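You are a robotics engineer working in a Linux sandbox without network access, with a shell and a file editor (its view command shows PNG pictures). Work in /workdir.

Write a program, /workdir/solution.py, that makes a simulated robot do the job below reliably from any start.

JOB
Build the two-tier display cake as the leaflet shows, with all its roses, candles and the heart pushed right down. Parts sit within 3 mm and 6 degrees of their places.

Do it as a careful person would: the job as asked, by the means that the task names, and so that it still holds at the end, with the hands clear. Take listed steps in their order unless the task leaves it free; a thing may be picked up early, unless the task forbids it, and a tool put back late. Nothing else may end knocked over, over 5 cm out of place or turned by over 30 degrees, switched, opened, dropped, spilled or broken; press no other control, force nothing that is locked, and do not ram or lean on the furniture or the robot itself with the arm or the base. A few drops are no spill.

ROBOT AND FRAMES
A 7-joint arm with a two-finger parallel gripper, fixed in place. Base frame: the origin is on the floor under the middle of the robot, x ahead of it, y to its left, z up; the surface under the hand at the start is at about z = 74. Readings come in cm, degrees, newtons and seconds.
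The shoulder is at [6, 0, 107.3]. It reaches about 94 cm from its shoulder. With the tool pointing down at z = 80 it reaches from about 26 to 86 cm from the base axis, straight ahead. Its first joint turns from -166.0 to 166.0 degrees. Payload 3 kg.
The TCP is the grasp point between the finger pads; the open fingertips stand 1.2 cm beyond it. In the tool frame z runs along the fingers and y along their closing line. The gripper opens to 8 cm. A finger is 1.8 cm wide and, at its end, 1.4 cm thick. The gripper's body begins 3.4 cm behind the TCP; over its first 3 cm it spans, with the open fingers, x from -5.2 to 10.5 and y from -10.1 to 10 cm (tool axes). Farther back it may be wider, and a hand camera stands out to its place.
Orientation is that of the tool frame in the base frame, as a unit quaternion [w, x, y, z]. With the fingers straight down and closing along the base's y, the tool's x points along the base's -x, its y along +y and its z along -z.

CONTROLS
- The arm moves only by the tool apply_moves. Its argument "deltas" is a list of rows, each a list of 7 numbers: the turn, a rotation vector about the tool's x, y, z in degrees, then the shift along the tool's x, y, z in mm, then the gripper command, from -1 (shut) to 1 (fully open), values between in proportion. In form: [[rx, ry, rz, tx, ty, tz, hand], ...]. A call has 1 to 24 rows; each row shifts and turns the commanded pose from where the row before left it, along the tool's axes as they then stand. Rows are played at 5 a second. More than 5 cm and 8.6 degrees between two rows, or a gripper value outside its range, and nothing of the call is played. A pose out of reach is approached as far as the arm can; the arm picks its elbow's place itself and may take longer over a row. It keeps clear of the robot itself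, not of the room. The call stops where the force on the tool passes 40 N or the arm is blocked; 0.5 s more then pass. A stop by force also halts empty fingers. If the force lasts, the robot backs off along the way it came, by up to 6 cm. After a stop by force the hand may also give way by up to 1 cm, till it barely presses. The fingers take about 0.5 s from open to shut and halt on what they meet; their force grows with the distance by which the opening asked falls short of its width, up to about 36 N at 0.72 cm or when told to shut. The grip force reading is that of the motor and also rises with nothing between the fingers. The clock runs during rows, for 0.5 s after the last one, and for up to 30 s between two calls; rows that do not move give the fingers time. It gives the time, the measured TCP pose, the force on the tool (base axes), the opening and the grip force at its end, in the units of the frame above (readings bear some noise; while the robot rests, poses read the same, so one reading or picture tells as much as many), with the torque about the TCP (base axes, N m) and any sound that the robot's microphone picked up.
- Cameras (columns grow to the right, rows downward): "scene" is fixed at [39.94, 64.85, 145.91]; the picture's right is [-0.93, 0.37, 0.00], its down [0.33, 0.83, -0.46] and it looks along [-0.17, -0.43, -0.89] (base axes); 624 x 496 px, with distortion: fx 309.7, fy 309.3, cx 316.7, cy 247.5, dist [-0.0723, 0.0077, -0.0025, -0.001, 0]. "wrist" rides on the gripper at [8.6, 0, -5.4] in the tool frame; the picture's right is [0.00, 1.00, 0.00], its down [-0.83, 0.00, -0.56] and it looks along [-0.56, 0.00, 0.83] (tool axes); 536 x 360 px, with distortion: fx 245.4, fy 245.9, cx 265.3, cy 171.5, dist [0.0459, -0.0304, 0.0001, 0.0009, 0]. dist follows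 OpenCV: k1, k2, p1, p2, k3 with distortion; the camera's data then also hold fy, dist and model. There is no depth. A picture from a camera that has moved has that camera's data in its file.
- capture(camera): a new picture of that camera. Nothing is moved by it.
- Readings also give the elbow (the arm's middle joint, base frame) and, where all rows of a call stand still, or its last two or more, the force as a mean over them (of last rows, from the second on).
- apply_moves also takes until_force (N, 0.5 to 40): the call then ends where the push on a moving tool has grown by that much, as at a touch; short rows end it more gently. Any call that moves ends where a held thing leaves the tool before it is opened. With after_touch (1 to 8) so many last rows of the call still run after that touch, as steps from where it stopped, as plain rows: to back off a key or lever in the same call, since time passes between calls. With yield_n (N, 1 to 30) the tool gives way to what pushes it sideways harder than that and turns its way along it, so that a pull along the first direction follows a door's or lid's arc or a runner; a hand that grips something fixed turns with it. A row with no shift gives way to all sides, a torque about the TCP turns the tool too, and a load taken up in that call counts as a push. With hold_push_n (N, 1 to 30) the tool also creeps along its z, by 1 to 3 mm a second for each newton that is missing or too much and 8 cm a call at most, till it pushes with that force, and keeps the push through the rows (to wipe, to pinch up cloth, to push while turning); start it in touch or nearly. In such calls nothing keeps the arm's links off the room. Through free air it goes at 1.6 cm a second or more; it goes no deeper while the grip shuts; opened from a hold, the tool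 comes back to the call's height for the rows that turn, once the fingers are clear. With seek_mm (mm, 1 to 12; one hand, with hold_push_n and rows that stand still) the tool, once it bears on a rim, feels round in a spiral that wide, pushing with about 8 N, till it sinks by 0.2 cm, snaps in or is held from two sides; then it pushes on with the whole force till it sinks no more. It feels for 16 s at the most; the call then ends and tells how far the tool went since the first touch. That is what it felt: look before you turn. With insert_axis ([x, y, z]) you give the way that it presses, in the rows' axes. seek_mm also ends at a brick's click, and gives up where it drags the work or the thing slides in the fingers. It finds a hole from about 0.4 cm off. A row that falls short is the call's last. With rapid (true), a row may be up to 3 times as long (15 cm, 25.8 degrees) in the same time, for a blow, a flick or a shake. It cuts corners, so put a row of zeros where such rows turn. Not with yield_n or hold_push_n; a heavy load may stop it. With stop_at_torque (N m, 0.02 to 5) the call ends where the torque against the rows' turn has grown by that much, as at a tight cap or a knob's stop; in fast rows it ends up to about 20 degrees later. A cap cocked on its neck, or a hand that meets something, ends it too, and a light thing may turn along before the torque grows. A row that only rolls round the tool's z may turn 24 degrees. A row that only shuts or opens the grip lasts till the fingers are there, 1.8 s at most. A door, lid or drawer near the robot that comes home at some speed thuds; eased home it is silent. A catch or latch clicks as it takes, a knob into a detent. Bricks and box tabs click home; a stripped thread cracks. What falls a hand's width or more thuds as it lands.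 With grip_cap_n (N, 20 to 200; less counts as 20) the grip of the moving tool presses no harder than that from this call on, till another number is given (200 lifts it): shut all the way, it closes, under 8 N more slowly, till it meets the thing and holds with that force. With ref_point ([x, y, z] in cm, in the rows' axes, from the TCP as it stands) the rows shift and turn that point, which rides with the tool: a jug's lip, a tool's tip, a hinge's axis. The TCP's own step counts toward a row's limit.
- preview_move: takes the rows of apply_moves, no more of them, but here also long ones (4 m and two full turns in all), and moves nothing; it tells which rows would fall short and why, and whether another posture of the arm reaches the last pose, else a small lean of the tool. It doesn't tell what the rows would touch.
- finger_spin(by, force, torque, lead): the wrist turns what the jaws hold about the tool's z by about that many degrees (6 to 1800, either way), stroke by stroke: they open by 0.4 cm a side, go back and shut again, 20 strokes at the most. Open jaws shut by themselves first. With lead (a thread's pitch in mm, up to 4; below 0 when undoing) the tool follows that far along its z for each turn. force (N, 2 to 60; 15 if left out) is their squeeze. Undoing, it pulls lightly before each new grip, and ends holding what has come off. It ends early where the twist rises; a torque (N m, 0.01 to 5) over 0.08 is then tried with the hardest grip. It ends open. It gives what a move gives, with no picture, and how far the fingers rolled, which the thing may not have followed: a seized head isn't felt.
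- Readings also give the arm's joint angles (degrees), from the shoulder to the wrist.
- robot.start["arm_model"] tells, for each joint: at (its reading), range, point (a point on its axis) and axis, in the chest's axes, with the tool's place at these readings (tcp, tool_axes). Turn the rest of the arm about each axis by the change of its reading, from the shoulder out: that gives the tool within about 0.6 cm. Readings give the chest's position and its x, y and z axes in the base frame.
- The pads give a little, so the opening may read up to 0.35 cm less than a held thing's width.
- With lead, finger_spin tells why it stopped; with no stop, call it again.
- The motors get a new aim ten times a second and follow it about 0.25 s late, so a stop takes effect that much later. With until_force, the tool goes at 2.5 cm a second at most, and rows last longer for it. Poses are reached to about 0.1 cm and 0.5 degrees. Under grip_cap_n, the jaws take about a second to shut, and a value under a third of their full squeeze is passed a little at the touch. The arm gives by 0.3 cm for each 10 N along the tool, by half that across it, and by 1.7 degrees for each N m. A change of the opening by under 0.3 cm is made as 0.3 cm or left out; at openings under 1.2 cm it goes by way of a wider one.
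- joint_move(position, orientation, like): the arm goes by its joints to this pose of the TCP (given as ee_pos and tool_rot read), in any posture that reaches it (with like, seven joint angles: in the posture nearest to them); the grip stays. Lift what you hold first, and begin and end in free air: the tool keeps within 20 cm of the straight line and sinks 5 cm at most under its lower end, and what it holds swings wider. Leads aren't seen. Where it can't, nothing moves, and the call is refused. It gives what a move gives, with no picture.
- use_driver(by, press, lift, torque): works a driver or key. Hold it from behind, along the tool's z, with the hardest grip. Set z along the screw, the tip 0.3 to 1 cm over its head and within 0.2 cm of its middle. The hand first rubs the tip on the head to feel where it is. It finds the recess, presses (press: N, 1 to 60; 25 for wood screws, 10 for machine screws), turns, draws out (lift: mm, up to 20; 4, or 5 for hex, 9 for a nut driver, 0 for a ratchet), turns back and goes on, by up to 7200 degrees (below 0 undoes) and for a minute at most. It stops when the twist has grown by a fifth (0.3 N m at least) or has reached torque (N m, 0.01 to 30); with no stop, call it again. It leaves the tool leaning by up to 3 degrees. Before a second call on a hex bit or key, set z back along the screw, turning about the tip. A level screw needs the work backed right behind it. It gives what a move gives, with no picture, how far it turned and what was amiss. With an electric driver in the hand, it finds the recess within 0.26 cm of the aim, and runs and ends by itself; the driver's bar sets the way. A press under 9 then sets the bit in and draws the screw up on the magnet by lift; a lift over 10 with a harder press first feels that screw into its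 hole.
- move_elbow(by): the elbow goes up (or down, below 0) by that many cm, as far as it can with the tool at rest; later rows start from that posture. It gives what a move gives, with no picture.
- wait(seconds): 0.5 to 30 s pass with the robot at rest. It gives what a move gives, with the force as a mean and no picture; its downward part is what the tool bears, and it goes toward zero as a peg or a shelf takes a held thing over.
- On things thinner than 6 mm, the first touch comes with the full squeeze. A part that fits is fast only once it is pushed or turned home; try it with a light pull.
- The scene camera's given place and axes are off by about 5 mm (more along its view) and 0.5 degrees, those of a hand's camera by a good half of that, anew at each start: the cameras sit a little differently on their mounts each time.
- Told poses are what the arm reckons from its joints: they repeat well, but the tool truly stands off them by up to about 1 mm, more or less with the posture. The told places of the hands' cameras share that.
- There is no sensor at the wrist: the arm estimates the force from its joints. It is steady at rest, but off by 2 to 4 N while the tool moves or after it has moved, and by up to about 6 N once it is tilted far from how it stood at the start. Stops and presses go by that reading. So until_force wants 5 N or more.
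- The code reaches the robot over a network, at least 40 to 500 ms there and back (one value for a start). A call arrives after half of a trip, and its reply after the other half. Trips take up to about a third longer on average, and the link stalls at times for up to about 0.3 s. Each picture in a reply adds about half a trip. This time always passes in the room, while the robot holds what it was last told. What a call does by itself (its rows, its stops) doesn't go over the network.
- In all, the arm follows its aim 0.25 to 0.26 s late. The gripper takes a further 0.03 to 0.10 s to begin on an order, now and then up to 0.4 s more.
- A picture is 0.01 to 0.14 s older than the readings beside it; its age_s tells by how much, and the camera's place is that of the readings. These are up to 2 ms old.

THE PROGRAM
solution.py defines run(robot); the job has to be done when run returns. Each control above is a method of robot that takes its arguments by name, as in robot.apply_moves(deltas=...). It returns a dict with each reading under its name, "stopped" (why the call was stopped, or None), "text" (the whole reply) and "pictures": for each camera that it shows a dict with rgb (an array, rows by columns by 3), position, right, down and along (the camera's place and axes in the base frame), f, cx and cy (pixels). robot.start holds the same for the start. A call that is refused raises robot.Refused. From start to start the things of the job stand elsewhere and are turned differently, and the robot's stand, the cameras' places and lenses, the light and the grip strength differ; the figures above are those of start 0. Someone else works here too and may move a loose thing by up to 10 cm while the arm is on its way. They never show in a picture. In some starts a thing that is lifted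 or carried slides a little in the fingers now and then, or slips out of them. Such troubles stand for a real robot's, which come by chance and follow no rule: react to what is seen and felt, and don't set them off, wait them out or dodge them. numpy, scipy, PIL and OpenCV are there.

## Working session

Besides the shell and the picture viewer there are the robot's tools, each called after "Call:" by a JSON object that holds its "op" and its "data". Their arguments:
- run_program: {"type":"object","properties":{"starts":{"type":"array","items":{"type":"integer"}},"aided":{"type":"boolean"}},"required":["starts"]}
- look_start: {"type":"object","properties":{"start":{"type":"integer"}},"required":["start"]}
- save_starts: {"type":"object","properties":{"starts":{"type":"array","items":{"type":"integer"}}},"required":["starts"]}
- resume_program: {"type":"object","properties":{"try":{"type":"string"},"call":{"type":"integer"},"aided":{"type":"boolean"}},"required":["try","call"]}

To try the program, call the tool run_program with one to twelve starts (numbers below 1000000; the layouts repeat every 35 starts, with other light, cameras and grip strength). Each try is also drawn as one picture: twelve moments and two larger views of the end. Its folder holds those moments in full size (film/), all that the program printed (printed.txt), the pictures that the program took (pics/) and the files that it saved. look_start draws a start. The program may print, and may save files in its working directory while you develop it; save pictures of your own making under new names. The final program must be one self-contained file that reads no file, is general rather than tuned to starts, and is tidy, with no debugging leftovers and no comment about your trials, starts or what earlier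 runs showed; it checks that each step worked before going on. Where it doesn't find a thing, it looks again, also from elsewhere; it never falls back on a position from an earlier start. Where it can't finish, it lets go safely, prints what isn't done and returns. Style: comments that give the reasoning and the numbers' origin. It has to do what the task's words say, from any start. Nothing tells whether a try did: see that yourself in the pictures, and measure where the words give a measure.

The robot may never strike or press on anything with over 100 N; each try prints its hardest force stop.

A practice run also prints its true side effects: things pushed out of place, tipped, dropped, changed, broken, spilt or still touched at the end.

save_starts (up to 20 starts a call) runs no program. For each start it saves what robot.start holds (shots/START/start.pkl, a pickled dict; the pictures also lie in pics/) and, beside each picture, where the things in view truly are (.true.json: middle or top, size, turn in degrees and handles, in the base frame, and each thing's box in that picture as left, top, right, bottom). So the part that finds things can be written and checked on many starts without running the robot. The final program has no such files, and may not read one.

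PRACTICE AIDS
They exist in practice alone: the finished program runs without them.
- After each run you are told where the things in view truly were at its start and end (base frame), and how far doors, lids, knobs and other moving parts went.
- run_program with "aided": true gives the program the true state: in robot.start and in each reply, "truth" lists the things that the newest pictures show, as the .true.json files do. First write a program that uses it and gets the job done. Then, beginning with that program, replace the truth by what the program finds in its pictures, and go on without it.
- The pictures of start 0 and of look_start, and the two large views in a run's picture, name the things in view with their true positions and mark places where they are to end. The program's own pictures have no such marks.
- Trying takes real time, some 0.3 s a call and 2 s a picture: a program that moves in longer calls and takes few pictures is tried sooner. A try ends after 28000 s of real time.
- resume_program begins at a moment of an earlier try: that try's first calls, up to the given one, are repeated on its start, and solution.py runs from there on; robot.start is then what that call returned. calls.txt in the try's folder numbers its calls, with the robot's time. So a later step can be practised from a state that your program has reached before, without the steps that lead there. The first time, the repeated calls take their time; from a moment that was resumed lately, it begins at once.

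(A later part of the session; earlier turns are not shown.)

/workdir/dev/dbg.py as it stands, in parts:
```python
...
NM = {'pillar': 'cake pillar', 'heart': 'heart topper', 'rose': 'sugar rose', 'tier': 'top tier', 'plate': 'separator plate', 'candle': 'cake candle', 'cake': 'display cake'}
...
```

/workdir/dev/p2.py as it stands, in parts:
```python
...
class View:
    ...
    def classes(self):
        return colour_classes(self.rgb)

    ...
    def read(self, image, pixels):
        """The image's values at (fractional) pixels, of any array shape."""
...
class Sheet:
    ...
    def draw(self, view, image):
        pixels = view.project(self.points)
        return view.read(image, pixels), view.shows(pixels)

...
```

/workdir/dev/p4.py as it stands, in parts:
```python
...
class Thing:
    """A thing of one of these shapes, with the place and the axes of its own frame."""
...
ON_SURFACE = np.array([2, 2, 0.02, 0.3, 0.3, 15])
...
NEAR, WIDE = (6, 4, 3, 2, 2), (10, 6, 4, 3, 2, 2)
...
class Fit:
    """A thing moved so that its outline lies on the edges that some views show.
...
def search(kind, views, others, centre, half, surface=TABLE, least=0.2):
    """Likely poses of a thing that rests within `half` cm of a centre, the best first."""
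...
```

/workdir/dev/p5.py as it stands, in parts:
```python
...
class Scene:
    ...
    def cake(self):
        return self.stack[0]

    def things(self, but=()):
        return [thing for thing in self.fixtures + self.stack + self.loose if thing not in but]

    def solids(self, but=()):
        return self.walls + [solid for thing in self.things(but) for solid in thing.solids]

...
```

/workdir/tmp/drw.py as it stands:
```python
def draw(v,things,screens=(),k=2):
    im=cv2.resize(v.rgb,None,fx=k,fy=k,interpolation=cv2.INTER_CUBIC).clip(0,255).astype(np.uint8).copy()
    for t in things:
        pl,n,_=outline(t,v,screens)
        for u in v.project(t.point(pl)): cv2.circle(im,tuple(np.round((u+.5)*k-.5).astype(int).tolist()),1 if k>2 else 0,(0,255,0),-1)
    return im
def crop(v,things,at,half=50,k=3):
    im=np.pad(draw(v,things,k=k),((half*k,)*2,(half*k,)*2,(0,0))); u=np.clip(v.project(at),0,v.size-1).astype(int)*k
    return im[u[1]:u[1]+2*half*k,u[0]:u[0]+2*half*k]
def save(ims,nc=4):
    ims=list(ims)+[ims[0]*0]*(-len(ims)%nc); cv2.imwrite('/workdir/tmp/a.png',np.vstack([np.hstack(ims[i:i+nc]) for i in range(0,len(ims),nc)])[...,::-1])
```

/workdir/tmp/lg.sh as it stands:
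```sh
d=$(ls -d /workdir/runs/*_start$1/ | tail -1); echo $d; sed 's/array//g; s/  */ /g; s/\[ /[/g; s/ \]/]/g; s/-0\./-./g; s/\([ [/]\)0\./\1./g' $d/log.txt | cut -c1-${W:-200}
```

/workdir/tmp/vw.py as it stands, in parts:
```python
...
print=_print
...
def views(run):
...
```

```bash
cd /workdir; cat tmp/vw.py; cat dev/p3.py | sed -n 1,60p; sed -n 1,215p dev/p4.py
```

```text
import glob,sys
exec(open('/workdir/solution.py').read().replace('_run = run','')); exec(open('/workdir/tmp/drw.py').read())
print=_print
def log(*a): print(*a)
def views(run):
    d=sorted(glob.glob('/workdir/runs/*%s/views.pkl'%run))[-1]; f=open(d,'rb'); out=[]
    while True:
        try: r=pickle.load(f)
        except EOFError: return out
        v=View(r['pic'],r['mount'],r['gains']); v.hide_fingers(r['p'],r['R'],r['w']); v.r=r; sc=Scene()
        for g in ('fixtures','stack','loose'): setattr(sc,g,[Thing(*t) for t in r[g]])
        for w in r['walls']:
            o=(Box if 'axes' in w else Can).__new__(Box if 'axes' in w else Can); o.__dict__=dict(w,size=999); sc.walls.append(o)
        sc.held=Thing(*r['held'][0]) if r['held'] else None; v.sc=sc; v.held=[sc.held.moved(r['p'],r['R'])] if sc.held else []; out.append(v)
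class RB:
    start=dict(ee_pos=[40,26,111.5],tool_rot=[0,0,1,0],gripper_width=8,wrist_force=[0,0,0]); start['joint angles']=[37,-22,0,135,0,67,37]; Refused=KeyError
def job_at(v):
    j=Job(RB); j.scene.__dict__=v.sc.__dict__; a=j.arm; r=v.r; a.p,a.R,a.q,a.width=r['p'],r['R'],r['q'],r['w']; D['truth']=r['truth']; return j
if __name__=='__main__':
    V=views(sys.argv[1]); ims=[]; k=float(sys.argv[3]) if len(sys.argv)>3 else 1
    for i in eval(sys.argv[2]):
        v=V[i]; im=draw(v,v.sc.things()+v.held,v.sc.solids() if 0 else (),k=int(np.ceil(k))); im=cv2.resize(im,(int(536*k),int(360*k)),interpolation=cv2.INTER_AREA); cv2.putText(im,str(i),(5,20),0,.6,(255,255,0),2); ims.append(im)
    save(ims,min(len(ims),int(sys.argv[4]) if len(sys.argv)>4 else 3))


# --------------------------------------------------------------------------------------
# The kit (cm), measured on close pictures of the parts
# --------------------------------------------------------------------------------------

CAKE_HEIGHT, TIER_HEIGHT, PLATE_FLOOR, PILLAR_SHOULDER = 8.2, 5.5, 0.4, 7.48
CAKE_TOP = TABLE + CAKE_HEIGHT
DIAGONALS = np.array([heading(45 + 90 * i) for i in range(4)])
AXES = np.array([heading(90 * i) for i in range(4)])
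PILLAR_HOLES, ROSE_HOLES = 6.21 * DIAGONALS, 7.81 * AXES
CAKE_HOLES = np.vstack([PILLAR_HOLES, ROSE_HOLES])
CAKE_BORES = np.array([0.55] * 4 + [0.25] * 4)
TIER_HOLES, TIER_BORES = np.vstack([np.zeros(3), 3.39 * DIAGONALS]), np.full(5, 0.26)
HOLES = {"cake": (CAKE_HEIGHT, CAKE_HOLES, CAKE_BORES),
         "plate": (PLATE_FLOOR, PILLAR_HOLES, CAKE_BORES[:4]),
         "tier": (TIER_HEIGHT, TIER_HOLES, TIER_BORES)}
# Spikes stand 0.6 above the table in the nine holes of the wooden block.
BLOCK_SITES = np.array([[x, y, 0.6] for x in (-5.2, 0, 5.2) for y in (-5.2, 0, 5.2)])


def spot_cake(view):
    """A first idea of the cake: a pale disc with four big and four small holes."""
    sheet = Sheet(np.array([50.0, 5.0, CAKE_TOP]), 80, 0.2)
    light, seen = sheet.draw(view, view.rgb.mean(2))
    around = cv2.morphologyEx(light, cv2.MORPH_CLOSE, disc_kernel(5))
    dark = cv2.GaussianBlur((1 - light / (around + 1)) * seen, (0, 0), 1.0).astype(np.float32)
    # A hole is a dark dot with an even, pale surround.
    ring = disc_kernel(9) - np.pad(disc_kernel(6), 3)
    even = cv2.erode(light, ring) / (cv2.dilate(light, ring) + 1)
    pale = around > 0.55 * np.percentile(light[seen], 99)
    dots = np.array([sheet.point(*cell) for cell in peaks(dark * (even > 0.6) * pale, 5, 0.2, 60)])
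    near = cv2.dilate(dark, disc_kernel(2)) * (even > 0.6)
    best, best_score = None, 0.0
    for a in dots:
        for b in dots:
            # Neighbouring pillar holes are 8.56 apart; the scene camera's errors allow 6 %.
            if abs(np.linalg.norm(b - a) - 8.56) < 0.5:
                centre = (a + b) / 2 + np.cross(UP, b - a) / 2
                holes = centre + CAKE_HOLES @ frame(UP, b - a).T * np.linalg.norm(b - a) / 8.56
                cells = np.round((holes - sheet.centre) / sheet.step).astype(int) + sheet.count
                cells = np.clip(cells, 0, 2 * sheet.count)
                score = np.minimum(near[cells[:, 1], cells[:, 0]] / (0.6 * CAKE_BORES), 1).sum()
                if score > best_score:
                    best, best_score = (centre, wrap(azimuth(b - a), 90)), score
    return best, best_score


def dark_spot(view, light, mouth, bore, reach=0.45):
    """The pixel in the middle of a hole's dark bore near `mouth`, or None."""
    sheet = Sheet(mouth, bore + reach + 0.35, 0.04)
    patch, seen = sheet.draw(view, light)
    radius = np.hypot(sheet.x, sheet.y)
    if not seen[radius < bore + 0.3].all():
        return None
    ratio = patch / np.percentile(patch[seen], 65)
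    smooth = cv2.GaussianBlur(ratio, (0, 0), 0.4 * bore / sheet.step)
    darkest = np.unravel_index(np.argmin(np.where(radius < reach, smooth, 9)), ratio.shape)
    if smooth[darkest] > 0.68:
        return None


# --------------------------------------------------------------------------------------
# The things' shapes, as convex pieces (cm, measured on close pictures and by touch)
# --------------------------------------------------------------------------------------

class Turned:
    """A round piece, given by (height, radius) along the thing's own z."""

    def __init__(self, colour, *profile):
        self.colour = colour
        heights, radii = np.array(profile, float).T
        self.low, self.high, self.radius = heights[0], heights[-1], radii.max()
        circle = np.array([heading(a) for a in range(0, 360, 18 if self.radius < 2 else 6)])
        self.corners = np.vstack([circle * r + UP * z for z, r in profile])

    def solid(self, p, R):
        return Can(p + R[:, 2] * self.low, p + R[:, 2] * self.high, self.radius)


class Angular:
    """Any other convex piece, given by its corners."""

    def __init__(self, colour, corners):
        self.colour, self.corners = colour, corners

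    def solid(self, p, R):
        low, high = self.corners.min(0), self.corners.max(0)
        return Box(p + R @ (low + high) / 2, R, high - low)


def brick(colour, length, width, height):
    return Angular(colour, box_skin((-length / 2, length / 2), (-width / 2, width / 2),
                                    (0, height), 4))


def heart_half(side):
    """A round lobe with the heart's point, 0.84 thick."""
    circle = map(heading, range(0, 360, 20))
    edge = [(side * 0.87 + 0.88 * x, 8.67 + 0.88 * z) for x, z, _ in circle] + [(0, 6.56)]
    return Angular("gold", np.array([(x, y, z) for x, z in edge for y in (-0.42, 0.42)]))


# Spiked parts have their origin at the spike's tip, the others in the middle of their foot.
# The first piece has the colour that the thing is sought by.
SHAPES = {
    "rose": [Turned("red", (2.8, 1.16), (3.3, 1.3), (3.8, 1.19), (4.1, 0.88)),
             Turned("green", (2.4, 0.85), (2.75, 1.26), (2.8, 1.26)),
             Turned("white", (0, 0.05), (0.47, 0.27), (2.4, 0.27))],
    "pillar": [Turned("white", (3.17, 0.85), (6.72, 0.85)),
               Turned("white", (0.04, 0.3), (0.45, 0.5), (2.45, 0.5)),
               Turned("white", (2.45, 1.1), (2.97, 1.1), (3.17, 0.85)),
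               Turned("white", (6.72, 0.85), (6.97, 1.1), (7.48, 1.1)),
               Turned("white", (7.48, 0.4), (8.15, 0.4), (8.36, 0.25))],
    "candle": [Turned("orange", (3.5, 0.55), (8.4, 0.55), (8.73, 0.3)),
               Turned("white", (2.6, 0.76), (3.5, 0.76)),
               Turned("white", (0, 0.05), (0.38, 0.24), (2.6, 0.24))],
    "heart": [heart_half(1), heart_half(-1),
              Turned("gold", (2.75, 0.23), (6.9, 0.23)),
              Turned("gold", (2.4, 0.67), (2.75, 0.67)),
              Turned("gold", (0, 0.05), (0.4, 0.21), (2.4, 0.21))],
    "plate": [Turned("white", (0, 7.5), (0.4, 7.5)), Turned("white", (0.4, 5.5), (1.2, 5.5))],
    "tier": [Turned("pink", (5.4, 4.3), (5.9, 4.3)), Turned("pale", (0, 5), (5, 5), (5.3, 4.85)),
             Turned("pale", (5.35, 4.78), (5.6, 4.87), (5.85, 4.72))],
    "cake": [Turned("white", (1.2, 9.9), (8.2, 9.9)), Turned("white", (0, 11.8), (1.2, 11.8))],
    "block": [brick("wood", 15, 15, 3)],
    "bar": [brick("wood", 20, 4.5, 3)],
    "riser": [Turned("wood", (0, 3.5), (3, 3.5))],
    "leaflet": [brick("white", 42, 0.4, 29.7)]}


class Thing:
    """A thing of one of these shapes, with the place and the axes of its own frame."""

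    def __init__(self, kind, p, R=np.eye(3)):
        self.kind, self.p, self.R = kind, np.asarray(p, float), R
        self.pieces = SHAPES[kind]

    def point(self, local):
        return self.p + np.asarray(local, float) @ self.R.T

    def moved(self, shift, R=np.eye(3), about=np.zeros(3)):
        return Thing(self.kind, about + R @ (self.p - about) + shift, R @ self.R)

    def seen_from(self, p, R):
        """The same thing in the frame of a tool that stands at p, R."""
        return self.moved(-R.T @ p, R.T)

    @property
    def axis(self):
        return self.R[:, 2]

    @property
    def yaw(self):
        return azimuth(self.R[:, 0])

    @cached_property
    def bodies(self):
        return [self.point(piece.corners) for piece in self.pieces]

    @cached_property
    def corners(self):
        return np.vstack(self.bodies)

    @cached_property
    def middle(self):
        corners = np.vstack([piece.corners for piece in self.pieces])
        return self.point((corners.min(0) + corners.max(0)) / 2)

    @cached_property
    def solids(self):
        return [piece.solid(self.p, self.R) for piece in self.pieces]


# --------------------------------------------------------------------------------------
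# Fitting a shape's outline to the edges in pictures
# --------------------------------------------------------------------------------------

# How far off a first guess may be (cm and degrees, in the base's axes).
ON_SURFACE = np.array([2, 2, 0.02, 0.3, 0.3, 15])
ANY_POSE = np.array([2, 2, 2, 25, 25, 25])
STANDING = np.array([0.6, 0.6, 0.05, 1, 1, 1])
# Pixels within which edges are sought, pass by pass.
NEAR, WIDE = (6, 4, 3, 2, 2), (10, 6, 4, 3, 2, 2)


def outline(thing, view, screens):
    """Visible points on a thing's outline: own-frame places, outward normals, their pieces."""
    found, hulls = [], []
    for number, body in enumerate(thing.bodies):
        if ((body - view.place) @ view.axes[:, 2]).min() < 1:
            continue
        pixels = view.project(body)
        ring = cv2.convexHull(pixels.astype(np.float32), returnPoints=False).ravel()
        sides = np.roll(pixels[ring], -1, 0) - pixels[ring]
        lengths = np.linalg.norm(sides, axis=1) + 1e-9
        normals = sides[:, ::-1] * [1, -1] / lengths[:, None]
        ends = np.cumsum(lengths)
        along = np.arange(0, ends[-1], max(2.0, ends[-1] / 160))
        side = np.searchsorted(ends, along)
        share = (1 - (ends[side] - along) / lengths[side])[:, None]
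        corners = thing.pieces[number].corners
        places = corners[ring][side] * (1 - share) + corners[np.roll(ring, -1)][side] * share
        found.append((places, normals[side], np.full(len(side), number)))
        hulls.append((number, normals, (pixels[ring] * normals).sum(1)))
    if not found:
        return np.empty((0, 3)), np.empty((0, 2)), np.empty(0, int)
    places, normals, numbers = (np.concatenate(column) for column in zip(*found))
    points = thing.point(places)
    pixels = view.project(points)
    keep = view.shows(pixels + 2 * normals) & view.shows(pixels - 2 * normals)
    for number, facing, offsets in hulls:
        keep &= (numbers == number) | (((pixels + 0.7 * normals) @ facing.T - offsets).max(1) > 0)
    to_eye = (view.place - points) / np.linalg.norm(view.place - points, axis=1)[:, None]
    sight = points[:, None] + to_eye[:, None] * np.geomspace(0.6, 16, 11)[:, None]
    for solid in screens:
        if solid.distance(thing.middle) < 22:
            keep &= solid.distance(sight).min(1) > 0.1
    return places[keep], normals[keep], numbers[keep]


def edges(thing, view, places, normals, numbers, span):
    """Along each normal, within `span` pixels: the best edge's offset and strength.

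    Also how much more like the piece's colour it is inside of the outline than outside.
    """
    steps = np.arange(-span - 2, span + 2.1, 0.5)
    line = view.project(thing.point(places))[:, None] + steps[:, None] * normals[:, None]
    beside = normals[:, None, ::-1] * [1, -1]
    colours = sum(view.read(view.rgb, line + beside * by) for by in (-1, 0, 1)) / 3
    like = np.zeros(line.shape[:2])
    for number in np.unique(numbers):
        image = view.classes[thing.pieces[number].colour]
        like[numbers == number] = view.read(image, line[numbers == number])
    change = np.linalg.norm(colours[:, 4:] - colours[:, :-4], axis=2)
    before, here, after = change[:, 1:-3], change[:, 2:-2], change[:, 3:-1]
    inside, outside, offsets = like[:, :-8], like[:, 8:], steps[4:-4]
    # A change of 40 grey levels is a sure edge: stronger ones mustn't outweigh it by much.
    score = ((here >= before) & (here > after)) * here / (here + 25) \
        * (0.2 + inside) * (1.3 - outside) * np.exp(-(offsets / span) ** 2)
    rows, best = np.arange(len(line)), np.argmax(score, 1)
    a, b, c = before[rows, best], here[rows, best], after[rows, best]
    offset = offsets[best] + 0.25 * np.clip((c - a) / np.maximum(2 * b - a - c, 1e-3), -1, 1)
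    middle = len(offsets) // 2
    return offset, b * (score[rows, best] > 0), like[:, middle + 1] - like[:, middle + 8]


class Fit:
    """A thing moved so that its outline lies on the edges that some views show.

    `slack` tells how far off it may have been: cm along and degrees about `axes`, round
    `pivot`. `screens` are solids that may hide it; `marks` are points on it (own frame) with
    their pixels in the first view. Of the result, `support` is the share of the outline that
    lies on edges, `contrast` how well the colours agree, `count` how many points were seen.
    """

    def __init__(self, thing, views, slack, screens=(), spans=NEAR, axes=np.eye(3),
                 pivot=None, marks=None):
        self.start, self.views, self.screens, self.axes = thing, views, screens, axes
        self.marks = marks
        self.pivot = thing.middle if pivot is None else pivot
        self.slack = np.concatenate([slack[:3], np.radians(slack[3:])])
        self.change = np.zeros(6)
        for span in spans:
            self.improve(span)
        self.thing = self.posed(self.change)
        misses, strengths, contrasts, _ = self.measure(2)
        self.count = len(misses)
        self.support = np.sum((np.abs(misses) < 1.2) & (strengths > 10)) / max(self.count, 20)
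        self.contrast = contrasts.sum() / max(self.count, 20)
        self.merit = self.support ** 2 * (max(self.contrast, 0) + 0.05)

    def posed(self, change):
        shift, spin = (change * self.slack).reshape(2, 3)
        return self.start.moved(self.axes @ shift, turn_by(self.axes @ spin), self.pivot)
```

```bash
cd /workdir; bash tmp/lg.sh 94 | sed -n '/^101\//,/^128\//p' | grep -v 'survey missing\|sites\|walls' | cut -c1-150 | head -50;  bash tmp/lg.sh 94 | sed -n '/^147\//,/^157\//p' | grep -E 'pick|grip|fetch|re-lay|raked|lowered|stack' | cut -c1-150
```

```text
101/476 seated .80/.43/122 [-.02 .08 .04] askew .8 | seat e[-.02 -.07 .08] t0/0 y0.2
101/476 fetch heart [50.]
102/480 confirm heart .96/.67/165 [-.02 .02 .] e[.1 .04 -.] t93/93 y0.1
102/480 push plan 2 62 [12.94 14.08 .59]
103/482 confirm candle .81/.39/48 [.07 .11 .] e[.07 .03 .06] t0/0
103/482 pick cost .0 lean 1 tilt 1 camz .01
104/486 confirm candle .97/.68/87 [-.01 -.04 .] e[.06 -.02 .06] t1/0
104/491 grip w 1.05 [.08 .01 .05] [.59 -1.01 -.94]
104/493 push plan 2 62 [12.94 14.08 .59]
106/498 in hand kept .94 wide .94 px 1.1 tip [.04 .05 .03] ang .2 | was e[-.07 .02 -.01] t2/1 fit e[-.05 .06 .02] t1/1
106/498 confirm heart .94/.80/188 [.05 .02 .] e[.14 .06 -.] t93/93 y0.7
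109/509 heart .95/.79 .94/.79 .94/.79 .94/.79 .93/.79
109/509 hunt heart [78.62 -5.96 74.59] missing 0 [(([78.85, -6.25, 74.78]), 'e[.05 .07 .18] t90/93 y0.3')]
109/509 raked 2.5 cm (([.24, -.29, .18]), -4, ([8.32, 15.05, .78]))
109/509 push plan 1 19 [13.16 14.01 .78]
111/513 in hand kept .92 wide .92 px 2.0 tip [.01 .02 .02] ang .3 | was e[.01 -.04 -.04] t1/0 fit e[.02 -. -.02] t1/0
111/513 confirm heart .82/.58/146 [-.01 .02 .] e[.04 .09 .18] t90/93 y-.2
114/523 heart .87/.73 .86/.72 .86/.72 .86/.72 .86/.72
114/523 hunt heart [77.82 -11.09 74.78] missing 0 [(([79.57, -7.64, 74.63]), 'e[.07 .08 .03] t93/93 y-.1')]
114/523 raked 6.0 cm (([1.75, 3.45, -.15]), -15, ([9.72, 15.77, .63]))
114/523 push plan 1 41 [9.45 14.2 .63]
116/528 in hand kept .78 wide .77 px 2.2 tip [.07 .03 .08] ang .8 | was e[-.03 .02 -.1] t1/0 fit e[-.01 .05 -.02] t0/0
116/528 confirm heart .92/.74/207 [.02 -.05 .] e[.09 .03 .03] t93/93 y-.1
119/539 heart .95/.76 .95/.76 .95/.76 .95/.76 .95/.76
119/539 hunt heart [78.01 -7.37 74.63] missing 0 [(([78.24, -7.86, 74.63]), 'e[.04 .06 .03] t93/93 y-.3')]
119/539 raked 4.0 cm (([.23, -.49, .]), -6, ([9.93, 14.43, .63]))
120/542 confirm block .99/.73/134 [-.03 -.01 -.] -
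121/546 in hand kept .98 wide .98 px 1.6 tip [.02 .03 .04] ang .1 | was e[-.06 .02 -.03] t0/1 fit e[-.04 .05 .01] t0/1
121/546 place cost .0
121/553 lowered [. .] True first .03 high .03 [1.7 -1.4 -1.6] w 1.05
122/556 confirm candle 1.00/.69/87 [-.02 -. -.] e[.05 .06 .02] t0/0
122/556 fetch heart [10.81]
123/559 confirm heart .97/.68/165 [.03 -.01 .] e[.08 .05 .03] t93/93 y-.1
123/559 re-lay inf 1.8
123/559 pick cost 1.8 lean 69 tilt 24 camz -.41
124/563 confirm heart .93/.85/143 [-.06 . -.01] e[.02 .05 .03] t92/93 y-.2
124/568 grip w 3.41 [-.08 -. .05] [.16 1.49 -.66]
124/577 set down [-23.15 6.31 .72] tilt 92 cost 6.8
127/585 heart .91/.64 .91/.64 .91/.64 .90/.64 .90/.64
127/585 hunt heart [70.02 25.19 74.72] missing 0 [(([69.87, 25.16, 74.73]), 'e[.08 .05 .13] t93/93 y-.2')]
127/585 fetch heart [2.53]
128/587 confirm heart .96/.60/167 [.03 .01 -.] e[.11 .05 .13] t93/93 y0.3
147/653 fetch heart [9.]
148/655 re-lay 10.1 .0
148/655 pick cost .0 lean 93 tilt 0 camz .00
149/663 grip w .44 [-. -.01 .07] [-.46 -1.22 .96]
152/680 fetch heart [3.13]
153/682 pick cost 1.3 lean 47 tilt 46 camz .72
154/692 grip w .45 [-.01 -.04 .06] [2.45 -.07 1.21]
155/698 stack 4 [-.12 -.27] turn .64 res .01
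156/707 lowered [. .] True first -.04 high -.05 [.6 -1.4 -.5] w .45
```

```bash
cd /workdir; export OMP_NUM_THREADS=1; python3 tmp/vw.py 054_start94 "[124,128,129,139]" 1 2; cat > tmp/q1.py <<'EOF'
exec(open('/workdir/tmp/vw.py').read().split("if __name__")[0])
V=views('054_start94')
for i in range(101,130):
    v=V[i]; T={u['name']:u for u in v.r['truth']}
    print(i,v.r['call'],[(k,T[NM[k]]['centre'][:2],T[NM[k]]['yaw']) for k in ('cake','plate','tier') if NM[k] in T]) if NM['tier'] in T or NM['plate'] in T else 0
print([(t.kind,t.p) for t in V[129].sc.loose if t.kind!='candle'])
EOF
python3 tmp/q1.py
```

```text
101 476 [('cake', [63.6, 2.0], -90.0), ('plate', [63.8, 2.0], -180.0), ('tier', [63.8, 2.1], -180.0)]
102 480 [('plate', [63.8, 2.0], -180.0), ('tier', [63.8, 2.1], -180.0)]
103 482 [('plate', [63.8, 2.0], -180.0), ('tier', [63.8, 2.1], -180.0)]
104 486 [('plate', [63.8, 2.0], -180.0), ('tier', [63.8, 2.1], -180.0)]
105 497 [('plate', [63.8, 2.0], -180.0), ('tier', [63.8, 2.1], -180.0)]
106 498 [('plate', [63.8, 2.0], -180.0), ('tier', [63.8, 2.1], -180.0)]
107 505 [('plate', [63.8, 2.0], -180.0), ('tier', [63.8, 2.1], -180.0)]
108 507 [('plate', [63.8, 2.0], -180.0), ('tier', [63.8, 2.1], -180.0)]
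109 509 [('cake', [63.6, 2.0], -90.0), ('plate', [63.8, 2.0], -180.0), ('tier', [63.8, 2.1], -180.0)]
110 512 [('plate', [63.8, 2.0], -180.0), ('tier', [63.8, 2.1], -180.0)]
111 513 [('plate', [63.8, 2.0], -180.0), ('tier', [63.8, 2.1], -180.0)]
112 519 [('plate', [63.8, 2.0], -180.0), ('tier', [63.8, 2.1], -180.0)]
113 521 [('plate', [63.8, 2.0], -180.0), ('tier', [63.8, 2.1], -180.0)]
114 523 [('cake', [63.6, 2.0], -90.0), ('plate', [63.8, 2.0], -180.0), ('tier', [63.8, 2.1], -180.0)]
115 527 [('plate', [63.8, 2.0], -180.0), ('tier', [63.8, 2.1], -180.0)]
116 528 [('plate', [63.8, 2.0], -180.0), ('tier', [63.8, 2.1], -180.0)]
117 535 [('plate', [63.8, 2.0], -180.0), ('tier', [63.8, 2.1], -180.0)]
118 537 [('cake', [63.6, 2.0], -90.0), ('plate', [63.8, 2.0], -180.0), ('tier', [63.8, 2.1], -180.0)]
119 539 [('plate', [63.8, 2.0], -180.0), ('tier', [63.8, 2.1], -180.0)]
120 542 [('plate', [63.8, 2.0], -180.0), ('tier', [63.8, 2.1], -180.0)]
121 546 [('plate', [63.8, 2.0], -180.0), ('tier', [63.8, 2.1], -180.0)]
122 556 [('plate', [63.8, 2.0], -180.0), ('tier', [63.8, 2.1], -180.0)]
123 559 [('cake', [63.6, 2.0], -90.0), ('plate', [63.8, 2.0], -180.0), ('tier', [63.8, 2.1], -180.0)]
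124 563 [('cake', [63.6, 2.0], -90.0), ('plate', [63.8, 2.0], -180.0), ('tier', [63.8, 2.1], -180.0)]
125 581 [('plate', [63.6, 1.8], -180.0), ('tier', [63.6, 1.8], -179.0)]
126 583 [('plate', [63.6, 1.8], -180.0), ('tier', [63.6, 1.8], -179.0)]
127 585 [('plate', [63.6, 1.8], -180.0), ('tier', [63.6, 1.8], -179.0)]
128 587 [('plate', [63.6, 1.8], -180.0), ('tier', [63.6, 1.8], -179.0)]
129 592 [('plate', [63.6, 1.8], -180.0), ('tier', [63.6, 1.8], -179.0)]
[('block', array([ 54.28, -22.31,  73.99])), ('bar', array([54.67, 26.56, 73.98])), ('heart', array([71.47, 20.68, 74.95]))]
```

View /workdir/tmp/a.png

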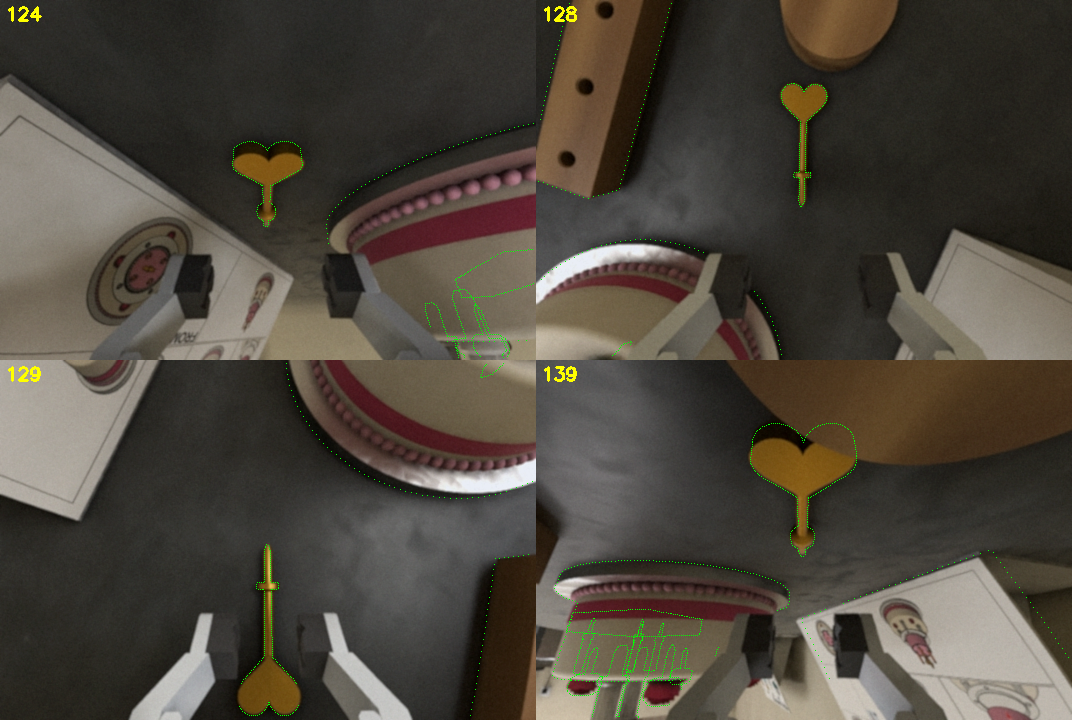

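```bash
cd /workdir; export OMP_NUM_THREADS=1; bash tmp/lg.sh 94 | grep -E 'riser|INJECT' | cut -c1-130 | head -24; sed -n 60,330p dev/p1.py
```

```text
 25/115 INJECT rose [-7.94 -1.51 .] 4.821482497042176
 29/129 riser .00/.00
 52/257 INJECT candle [-.28 -4.42 .] 17.79502415027595
 56/269 riser .55/.00
 78/387 INJECT plate [2.42 2.53 .] 18.44687415495278
 83/402 riser .73/.00
 90/433 INJECT tier [1.89 2.65 .] -19.368229070536508
 95/449 riser .14/.07
 95/449 riser .13/.07 .14/.07 .15/.07 .13/.07 .12/.07 .11/.07
 95/449 survey missing {'riser': 1} [('tier', -17, 12, 3), ('block', 24, -10, 1), ('candle', 24, -10, 5), ('candle', 31, -11, 5), 
132/603 riser .17/.07 .14/.07 .14/.07 .14/.07 .15/.07 .15/.07
132/603 survey missing {'riser': 1} [('block', 24, -10, 1), ('candle', 24, -10, 5), ('candle', 29, -7, 5), ('candle', 31, -11, 5),
137/619 riser .13/.08 .11/.08 .13/.08 .12/.08 .13/.08 .12/.08
137/619 survey missing {'riser': 1} [('block', 24, -10, 1), ('candle', 24, -10, 5), ('candle', 31, -11, 5), ('candle', 29, -7, 5),
142/637 riser .13/.05 .14/.05 .14/.05 .14/.05 .14/.05 .14/.16
142/637 survey missing {'riser': 1} [('block', 24, -10, 1), ('candle', 29, -7, 5), ('candle', 31, -11, 5), ('candle', 24, -10, 5),
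147/653 riser .15/.07 .16/.08 .14/.07 .17/.08 .14/.07 .16/.08
147/653 survey missing {'riser': 1} [('block', 24, -10, 1), ('candle', 24, -10, 5), ('candle', 31, -11, 5), ('candle', 29, -7, 5),


def azimuth(v):
    return float(np.degrees(np.arctan2(v[1], v[0])))


def wrap(degrees, period=360.0):
    return (degrees + period / 2) % period - period / 2


def turn(axis, degrees):
    return cv2.Rodrigues(unit(axis) * np.radians(degrees))[0]


def turn_vector(R):
    return Rotation.from_matrix(R).as_rotvec()


def turn_by(vector):
    return cv2.Rodrigues(np.asarray(vector, float))[0]


def angle_of(R):
    return float(np.degrees(np.arccos(np.clip((np.trace(R) - 1) / 2, -1, 1))))


def angle_between(a, b):
    return float(np.degrees(np.arccos(np.clip(unit(a) @ unit(b), -1, 1))))


def swing(a, b):
    """The smallest turn that takes direction a to direction b."""
    axis = np.cross(unit(a), unit(b))
    if np.linalg.norm(axis) < 1e-9:
        axis = frame(a)[:, 0]
    return turn(axis, angle_between(a, b))


def frame(z, x=None):
    """Axes (as columns) with the given z, and with x as near to the given one as can be."""
    z = unit(z)
    x = np.eye(3)[np.argmin(np.abs(z))] if x is None else np.asarray(x, float)
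    x = unit(x - z * (x @ z))
    return np.column_stack([x, np.cross(z, x), z])


# --------------------------------------------------------------------------------------
# The arm's kinematics (link lengths and joint ranges as robot.start["arm_model"] has them)
# --------------------------------------------------------------------------------------

SHOULDER = np.array([6.0, 0.0, 107.3])
UPPER_ARM = np.array([8.25, 0.0, 31.6])
FOREARM = np.array([-8.25, 0.0, 38.4])
WRIST_TO_TCP = np.array([-8.8, 0.0, 20.7])
# Joint 4 reads 27 degrees with the arm stretched; 36 keeps it off that singular posture.
RANGES = np.array([[-164, 164], [-99, 99], [-164, 164], [36, 174], [-164, 164], [-33, 179],
                   [-209, 119]], float)


def about_z(a):
    R = np.zeros(np.shape(a) + (3, 3))
    R[..., 0, 0] = R[..., 1, 1] = np.cos(a)
    R[..., 1, 0] = np.sin(a)
    R[..., 0, 1] = -np.sin(a)
    R[..., 2, 2] = 1
    return R


def about_y(a):
    R = np.zeros(np.shape(a) + (3, 3))
    R[..., 0, 0] = R[..., 2, 2] = np.cos(a)
    R[..., 0, 2] = np.sin(a)
    R[..., 2, 0] = -np.sin(a)
    R[..., 1, 1] = 1
    return R


def chain(joints):
    """For one posture: the seven joints' axes, a point on each, the TCP and the tool's axes."""
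    q = np.radians(joints)
    z, y = about_z(q), about_y(q)
    first = z[0] @ y[1]
    upper = first @ z[2]
    elbow = SHOULDER + upper @ UPPER_ARM
    fore = upper @ y[3]
    wrist = elbow + fore @ FOREARM
    last = fore @ z[4] @ y[5]
    p = wrist + last @ WRIST_TO_TCP
    axes = np.array([UP, first[:, 1], upper[:, 2], upper[:, 1], fore[:, 2], last[:, 1], last[:, 2]])
    return axes, np.array([SHOULDER] * 3 + [elbow, wrist, wrist, p]), p, last @ z[6]


def forward(joints):
    return chain(joints)[2:]


def follow(joints, p, R):
    """The posture that a short straight move ends in: the arm turns its joints least."""
    q = np.array(joints, float)
    for _ in range(8):
        axes, points, now, facing = chain(q)
        # Turns count 30 cm to the radian, about the length of the hand and wrist.
        error = np.concatenate([p - now, 30 * cv2.Rodrigues(R @ facing.T)[0].ravel()])
        if np.abs(error).max() < 0.05:
            return q if ((q > RANGES[:, 0]) & (q < RANGES[:, 1])).all() else None
        J = np.hstack([np.cross(axes, now - points), 30 * axes]).T
        q += np.degrees(J.T @ np.linalg.solve(J @ J.T + 0.5 * np.eye(6), error))
    return None


def postures(p, R):
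    """All postures that reach a tool pose, in closed form for each 3 degrees of joint 7."""
    q7 = np.radians(np.arange(RANGES[6, 0], RANGES[6, 1], 3.0))
    last = R @ about_z(-q7)
    to_shoulder = np.einsum("nji,nj->ni", last, SHOULDER - p + last @ WRIST_TO_TCP)
    a, b = np.linalg.norm(UPPER_ARM), np.linalg.norm(FOREARM)
    cosine = ((to_shoulder ** 2).sum(1) - a * a - b * b) / (2 * a * b)
    stretched = np.arctan2(UPPER_ARM[0], UPPER_ARM[2]) - np.arctan2(FOREARM[0], FOREARM[2])
    q4 = np.arccos(np.clip(cosine, -1, 1)) + stretched
    in_forearm = -(FOREARM + about_y(-q4) @ UPPER_ARM)
    ratio = in_forearm[:, 2] / np.hypot(to_shoulder[:, 0], to_shoulder[:, 2])
    wrist = p - last @ WRIST_TO_TCP - SHOULDER
    # The wrist keeps 20 cm from the robot's own column.
    ok = ((np.abs(cosine) < 1) & (np.abs(ratio) < 1)
          & (np.linalg.norm(np.maximum(wrist, [-np.inf, -np.inf, 0]), axis=1) > 20))
    if not ok.any():
        return np.empty((0, 7))
    q7, last, to_shoulder, q4, in_forearm, ratio = (
        v[ok] for v in (q7, last, to_shoulder, q4, in_forearm, ratio))
    found = []
    for sign in (1, -1):
        q6 = sign * np.arccos(ratio) - np.arctan2(to_shoulder[:, 0], to_shoulder[:, 2])
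        w = np.einsum("nij,nj->ni", about_y(q6), to_shoulder)
        q5 = np.arctan2(0, in_forearm[:, 0]) - np.arctan2(w[:, 1], w[:, 0])
        upper = last @ about_y(-q6) @ about_z(-q5) @ about_y(-q4)
        for side in (1, -1):
            found.append(np.column_stack([
                np.arctan2(side * upper[:, 1, 2], side * upper[:, 0, 2]),
                side * np.arccos(np.clip(upper[:, 2, 2], -1, 1)),
                np.arctan2(side * upper[:, 2, 1], -side * upper[:, 2, 0]), q4, q5, q6, q7]))
    middle = RANGES.mean(1)
    q = wrap(np.degrees(np.vstack(found)) - middle) + middle
    facing = np.abs(wrap(q[:, 0] - azimuth(p - SHOULDER))) < 75
    return q[((q > RANGES[:, 0]) & (q < RANGES[:, 1])).all(1) & facing]


def strain(q):
    """How awkward a posture is: near a joint's end, elbow swung out, leaning back."""
    margin = np.minimum(q - RANGES[:, 0] + [0, 0, 0, 12, 0, 0, 0], RANGES[:, 1] - q)
    return ((np.maximum(0, 25 - margin) ** 2).sum(-1) / 100 + (q[..., 2] / 50) ** 2
            + (q[..., 4] / 110) ** 2 + (np.maximum(0, -25 - q[..., 1]) / 15) ** 2)


def best_posture(p, R):
    q = postures(p, R)
    return q[np.argmin(strain(q))] if len(q) else None


# --------------------------------------------------------------------------------------
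# Room for the hand: points on the robot against simple solids
# --------------------------------------------------------------------------------------

def box_skin(xs, ys, zs, step):
    """Points on the faces of a box."""
    axes = [np.linspace(lo, hi, int(np.ceil((hi - lo) / step)) + 1) for lo, hi in (xs, ys, zs)]
    grid = np.stack(np.meshgrid(*axes, indexing="ij"), -1)
    outer = np.ones(grid.shape[:3], bool)
    outer[1:-1, 1:-1, 1:-1] = False
    return grid[outer]


def hand_body():
    """The gripper's body in the tool frame, as measured on its pictures and by touch."""
    body = box_skin((-2.2, 2.2), (-9.2, 9.2), (-10.5, -3.4), 0.8)
    back = -3.4 - body[:, 2]
    body[:, 0] *= 1 + back / 17
    body[:, 1] *= 1 + 0.1 * np.minimum(back / 1.5, 1)
    camera = box_skin((-1.3, 1.3), (-2.1, 2.1), (-2.4, 0.1), 0.8) @ CAMERA_BLOCK.T + CAMERA_PLACE
    bracket = np.linspace([8.5, 0, -7], [3, 0, -10], 8)
    return np.vstack([body, camera, bracket + [0, 1, 0], bracket - [0, 1, 0],
                      box_skin((-5.2, -2.5), (-2.1, 2.1), (-9.2, -4.6), 0.8),
                      box_skin((-3.6, 3.6), (-9, 9), (-17, -10.5), 1.8)])


def finger():
    """One finger, y counted outward from its pad: 1.4 thick at the tip, 2.4 farther back."""
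    points = box_skin((-0.9, 0.9), (0, 1.35), (-3.4, 1.2), 0.46)
    back = np.clip((-0.3 - points[:, 2]) / 1.7, 0, 1)
    points[:, 0] *= 1 + 0.17 * back
    points[:, 1] *= 1 + 0.78 * back
    return points


CAMERA_PLACE = np.array([8.6, 0.0, -5.4])
CAMERA_AXES = np.column_stack([[0, 1, 0], [-0.8275, 0, -0.5613], [-0.5613, 0, 0.8275]])
CAMERA_BLOCK = CAMERA_AXES[:, [1, 0, 2]]
HAND_BODY, FINGER = hand_body(), finger()


def finger_points(opening):
    one = FINGER + [0, opening / 2, 0]
    return np.vstack([one, one * [1, -1, 1]])


def arm_balls(joints):
    """Centres and radii of balls that cover the wrist, the forearm and the elbow."""
    axes, points, p, R = chain(joints)
    elbow, wrist, across = points[3], points[4], axes[5]
    centres = [p - R[:, 2] * back for back in (14.5, 19, 24.5)]
    centres += [(centres[1] + wrist) / 2, wrist, wrist + 7 * across, wrist - 7 * across]
    centres += [wrist + (elbow - wrist) * t for t in (0.2, 0.4, 0.6, 0.8, 1.0)]
    return np.array(centres), np.array([4.8, 5, 5.5, 5.5, 6, 5.5, 5.5, 9, 8, 7, 8, 10])


class Can:
    """A cylinder from one end's middle to the other's."""

    def __init__(self, a, b, radius):
        self.centre, self.axis = (a + b) / 2, unit(b - a)
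        self.half, self.radius = np.linalg.norm(b - a) / 2, radius
        self.size = np.hypot(self.half, radius)

    def distance(self, points):
        d = points - self.centre
        along = d @ self.axis
        out = np.sqrt(np.maximum((d * d) @ np.ones(3) - along ** 2, 0)) - self.radius
        over = np.abs(along) - self.half
        return (np.hypot(np.maximum(out, 0), np.maximum(over, 0))
                + np.minimum(np.maximum(out, over), 0))


class Box:
    def __init__(self, centre, axes, size):
        self.centre, self.axes, self.half = centre, axes, np.asarray(size, float) / 2
        self.size = np.linalg.norm(self.half)

    def distance(self, points):
        d = np.abs((points - self.centre) @ self.axes) - self.half
        return np.linalg.norm(np.maximum(d, 0), axis=-1) + np.minimum(d.max(-1), 0)


def gap(points, solids, enough=3.0):
    """The least distance from the points to the solids, counted up to `enough`."""
    middle = (points.min(0) + points.max(0)) / 2
    spread = np.sqrt(((points - middle) ** 2).sum(1).max())
    least = enough
    for solid in solids:
        if (dist(solid.centre, middle) - solid.size - spread < least
                and solid.distance(middle) - spread < least):
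            least = min(least, solid.distance(points).min())
    return least


def arm_gap(joints, solids):
    centres, radii = arm_balls(joints)
    return min([(centres[:, 2] - radii).min() - TABLE]
               + [(solid.distance(centres) - radii).min() for solid in solids])
```

```bash
cd /workdir; sed -n 262,362p dev/p4.py
```

```text
         "pillar": [(resting("pillar", 90, 1.1), 360)],
         "candle": [(resting("candle", 92.7, 0.88), 360)],
         "heart": [(resting("heart", 93, 0.83), 360)],
         "plate": [(resting("plate", 0, 3), 1), (resting("plate", 0, 0), 1)],
         "tier": [(resting("tier", 0, 0), 1)],
         "cake": [(resting("cake", 0, 0), 1)],
         "block": [(resting("block", 0, 0), 90)],
         "bar": [(resting("bar", 0, 0), 180)],
         "riser": [(resting("riser", 0, 0), 1)]}


def footprint(thing):
    """Seen from above: sample points in each colour of a thing and just round it."""
    step = 0.05
    half = int((np.abs(np.vstack(thing.bodies) - thing.middle)[:, :2].max() + 1.5) / step)
    canvas = np.zeros((2 * half, 2 * half), np.uint8)
    colours = list(dict.fromkeys(piece.colour for piece in thing.pieces))
    for body, piece in sorted(zip(thing.bodies, thing.pieces), key=lambda two: two[0][:, 2].max()):
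        cells = np.round((body - thing.middle)[:, :2] / step + half).astype(np.int32)
        cv2.fillConvexPoly(canvas, cv2.convexHull(cells), 1 + colours.index(piece.colour))

    def sample(mask):
        cells = np.argwhere(mask)[:, ::-1]
        return (cells[np.random.default_rng(0).permutation(len(cells))[:120]] - half) * step

    away = ndimage.distance_transform_edt(canvas == 0) * step
    inside = {colour: sample(canvas == 1 + i) for i, colour in enumerate(colours)
              if (canvas == 1 + i).sum() * step ** 2 > 0.6}
    return inside, sample((away > 0.3) & (away < 1.0))


def blend(sheet, views, covered, colours):
    """The colour classes on a sheet, as a mean of the views that see each cell."""
    total, maps = np.zeros(sheet.x.shape), {colour: 0 for colour in colours}
    for view, mask in zip(views, covered):
        pixels = view.project(sheet.points)
        ray = sheet.points - view.place
        # A steep, near view is sharper and less upset by a thing's height.
        weight = (ray[..., 2] / (ray * ray).sum(-1)) ** 2 * view.shows(pixels) \
            * (view.read(mask.astype(np.float32), pixels) < 0.5)
        total += weight
        for colour in colours:
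            maps[colour] += weight * view.read(view.classes[colour], pixels)
    means = {colour: (maps[colour] / (total + 1e-12)).astype(np.float32) for colour in colours}
    return means, total > 0


def match(sheet, maps, seen, cells, inside, outside, yaws):
    """For each cell the best yaw of a footprint, and how well it then agrees (0 to 1)."""
    shares = {colour: 0.3 if i else 1.0 for i, colour in enumerate(inside)}
    scores = []
    for yaw in yaws:
        def mean(points, colour):
            offsets = np.round(points @ turn(UP, yaw)[:2, :2].T / sheet.step).astype(int)
            where = np.clip(cells[:, None] + offsets[:, ::-1], 0, 2 * sheet.count)
            values, known = (image[where[..., 0], where[..., 1]] for image in (maps[colour], seen))
            return values.sum(1) / (known.sum(1) + 1e-6), known.mean(1)

        score = 0
        for colour, points in inside.items():
            (within, shown), (around, shown_around) = mean(points, colour), mean(outside, colour)
            score = score + shares[colour] * (within - around) * ramp(shown, 0.15, 0.8) \
                * ramp(shown_around, 0.1, 0.4)
        scores.append(score / sum(shares.values()))
    return np.asarray(yaws)[np.argmax(scores, 0)], np.max(scores, 0)


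def search(kind, views, others, centre, half, surface=TABLE, least=0.2):
    """Likely poses of a thing that rests within `half` cm of a centre, the best first."""
    covered = [view.shadow([body for other in others for body in other.bodies
                            if body[:, 2].max() > surface + 0.5], 2) for view in views]
    found = []
    for rest, period in RESTS[kind]:
        inside, outside = footprint(rest)
        size = np.abs(outside).max()
        # Upright things are known by their top, lying ones by their widest section.
        height = rest.bodies[0][:, 2].max() if rest.axis[2] > 0.99 else rest.bodies[0][:, 2].mean()
        sheet = Sheet(at_height(centre, surface + height), half + size, 0.25 if size < 6.5 else 0.5)
        maps, seen = blend(sheet, views, covered, inside)
        if size > 7.5:
            # Roses and candles leave gaps, up to 3.5 cm wide, in the top of what they stand in.
            kernel = disc_kernel(1.9 / sheet.step)
            maps = {colour: seen * cv2.morphologyEx(image, cv2.MORPH_CLOSE, kernel)
                    for colour, image in maps.items()}
        main = next(iter(maps.values()))
        blur = 0.8 / sheet.step if rest.axis[2] < 0.99 else 0.4 * size / sheet.step
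        bump = cv2.GaussianBlur(main, (0, 0), blur) - cv2.GaussianBlur(main, (0, 0), 2.5 * blur)
        bump = cv2.dilate(bump, disc_kernel(4)) * (np.hypot(sheet.x, sheet.y) < half)
        cells = np.argwhere(bump > 0.04)
        cells = cells[np.argsort(-bump[bump > 0.04])[:5000]]
        if not len(cells):
            continue
        yaws, scores = match(sheet, maps, seen, cells, inside, outside,
                             np.arange(0, period, min(12, 70 / size)))
        for i in np.argsort(-scores)[:np.sum(scores > least)]:
            place = sheet.point(*cells[i])
            if all(apart(place, thing.middle) > 1.8 or abs(thing.axis[2] - rest.axis[2]) > 0.1
                   for _, thing in found):
                shift = at_height(place - rest.middle, surface)
                found.append((scores[i], rest.moved(shift, turn(UP, yaws[i]), level(rest.middle))))
    return [thing for _, thing in sorted(found, key=lambda f: -f[0])]
```

```bash
cd /workdir; export OMP_NUM_THREADS=1; cat > tmp/q2.py <<'EOF'
exec(open('/workdir/tmp/vw.py').read().split("if __name__")[0])
V=views('054_start94')
vs=V[130:133]; sc=V[133].sc
g=search('riser',vs,sc.things(),sc.cake.p,64)
print([np.round(t.p,1) for t in g[:10]])
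f=Fit(Thing('riser',[68.7,35,74]),vs,ON_SURFACE,sc.solids(),WIDE); print(f.thing.p,f.support,f.contrast,f.count)
for t in g[:3]:
    f=Fit(t,vs,ON_SURFACE,sc.solids(),WIDE); print(t.p,f.thing.p,f.support,f.contrast,f.count)
ims=[]
for v in vs+[V[128]]:
    ims.append(draw(v,[Thing('riser',[68.7,35,74])],(),k=1))
for v in vs[2:]+[V[128]]:
    ims.append(np.repeat((v.classes['wood']*255).astype(np.uint8)[...,None],3,2))
save(ims,2)
EOF
python3 tmp/q2.py; sed -n '/^def ramp/,/^class View/p' dev/p2.py
```

```text
[array([69.3, 35.5, 74. ]), array([67.5, 35. , 74. ]), array([68. , 33.3, 74. ]), array([68., 37., 74.]), array([69.8, 33.8, 74. ]), array([71., 36., 74.]), array([68.3, 31.3, 74. ]), array([66., 34., 74.]), array([70. , 37.5, 74. ]), array([66.3, 36.5, 74. ])]
[68.75 35.3  74.  ] 0.1388888888888889 0.07368510516567363 144
[69.28 35.53 74.  ] [68.76 35.3  74.  ] 0.16666666666666666 0.0715591816438569 144
[67.53 35.03 74.  ] [68.75 35.3  74.  ] 0.1388888888888889 0.07238836855524117 144
[68.03 33.28 74.  ] [68.76 35.3  74.  ] 0.13194444444444445 0.07377838022592995 144
def ramp(values, zero, one):
    return np.clip((values - zero) / (one - zero), 0, 1)


def colour_classes(rgb):
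    """How much each pixel looks like each colour of the kit, from 0 to 1.

    The bounds lie halfway between the colours' log ratios, red/green and green/blue: wood
    (0.3, 0.35), gold (0.3, 1.1), orange (0.9, 1.5), pink (0.35, -0.05), red (1.3, -0.4).
    """
    red, green, blue = np.moveaxis(np.log(cv2.GaussianBlur(rgb, (0, 0), 0.6) + 4), -1, 0)
    warm, yellow = red - green, green - blue
    golden = yellow - 1.3 * warm
    classes = {
        # Graded, since the table's sheen comes near to a shaded white.
        "white": (ramp(green, np.log(55), np.log(200)) * ramp(np.abs(warm), 0.24, 0.14)
                  * ramp(yellow, 0.4, 0.25)),
        "wood": (ramp(warm, 0.12, 0.22) * ramp(warm, 0.7, 0.55) * ramp(yellow, 0.08, 0.2)
                 * ramp(golden, 0.45, 0.25)),
        "gold": ramp(golden, 0.15, 0.4) * ramp(warm, 0.7, 0.55) * ramp(warm, -0.2, -0.05),
        "orange": ramp(warm, 0.55, 0.75) * ramp(yellow, 0.3, 0.7),
        "pink": ramp(warm, 0.15, 0.27) * ramp(warm, 0.9, 0.7) * ramp(yellow, 0.2, 0.08),
        "red": ramp(warm, 0.45, 0.8) * ramp(yellow, 0.3, 0.0),
        "green": ramp(warm, -0.08, -0.25) * ramp(yellow, 0.1, 0.3)}
    # The tier's outline is now its pink side, now its rim of white pearls.
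    return dict(classes, pale=np.maximum(classes["white"], classes["pink"]))


class View:
```

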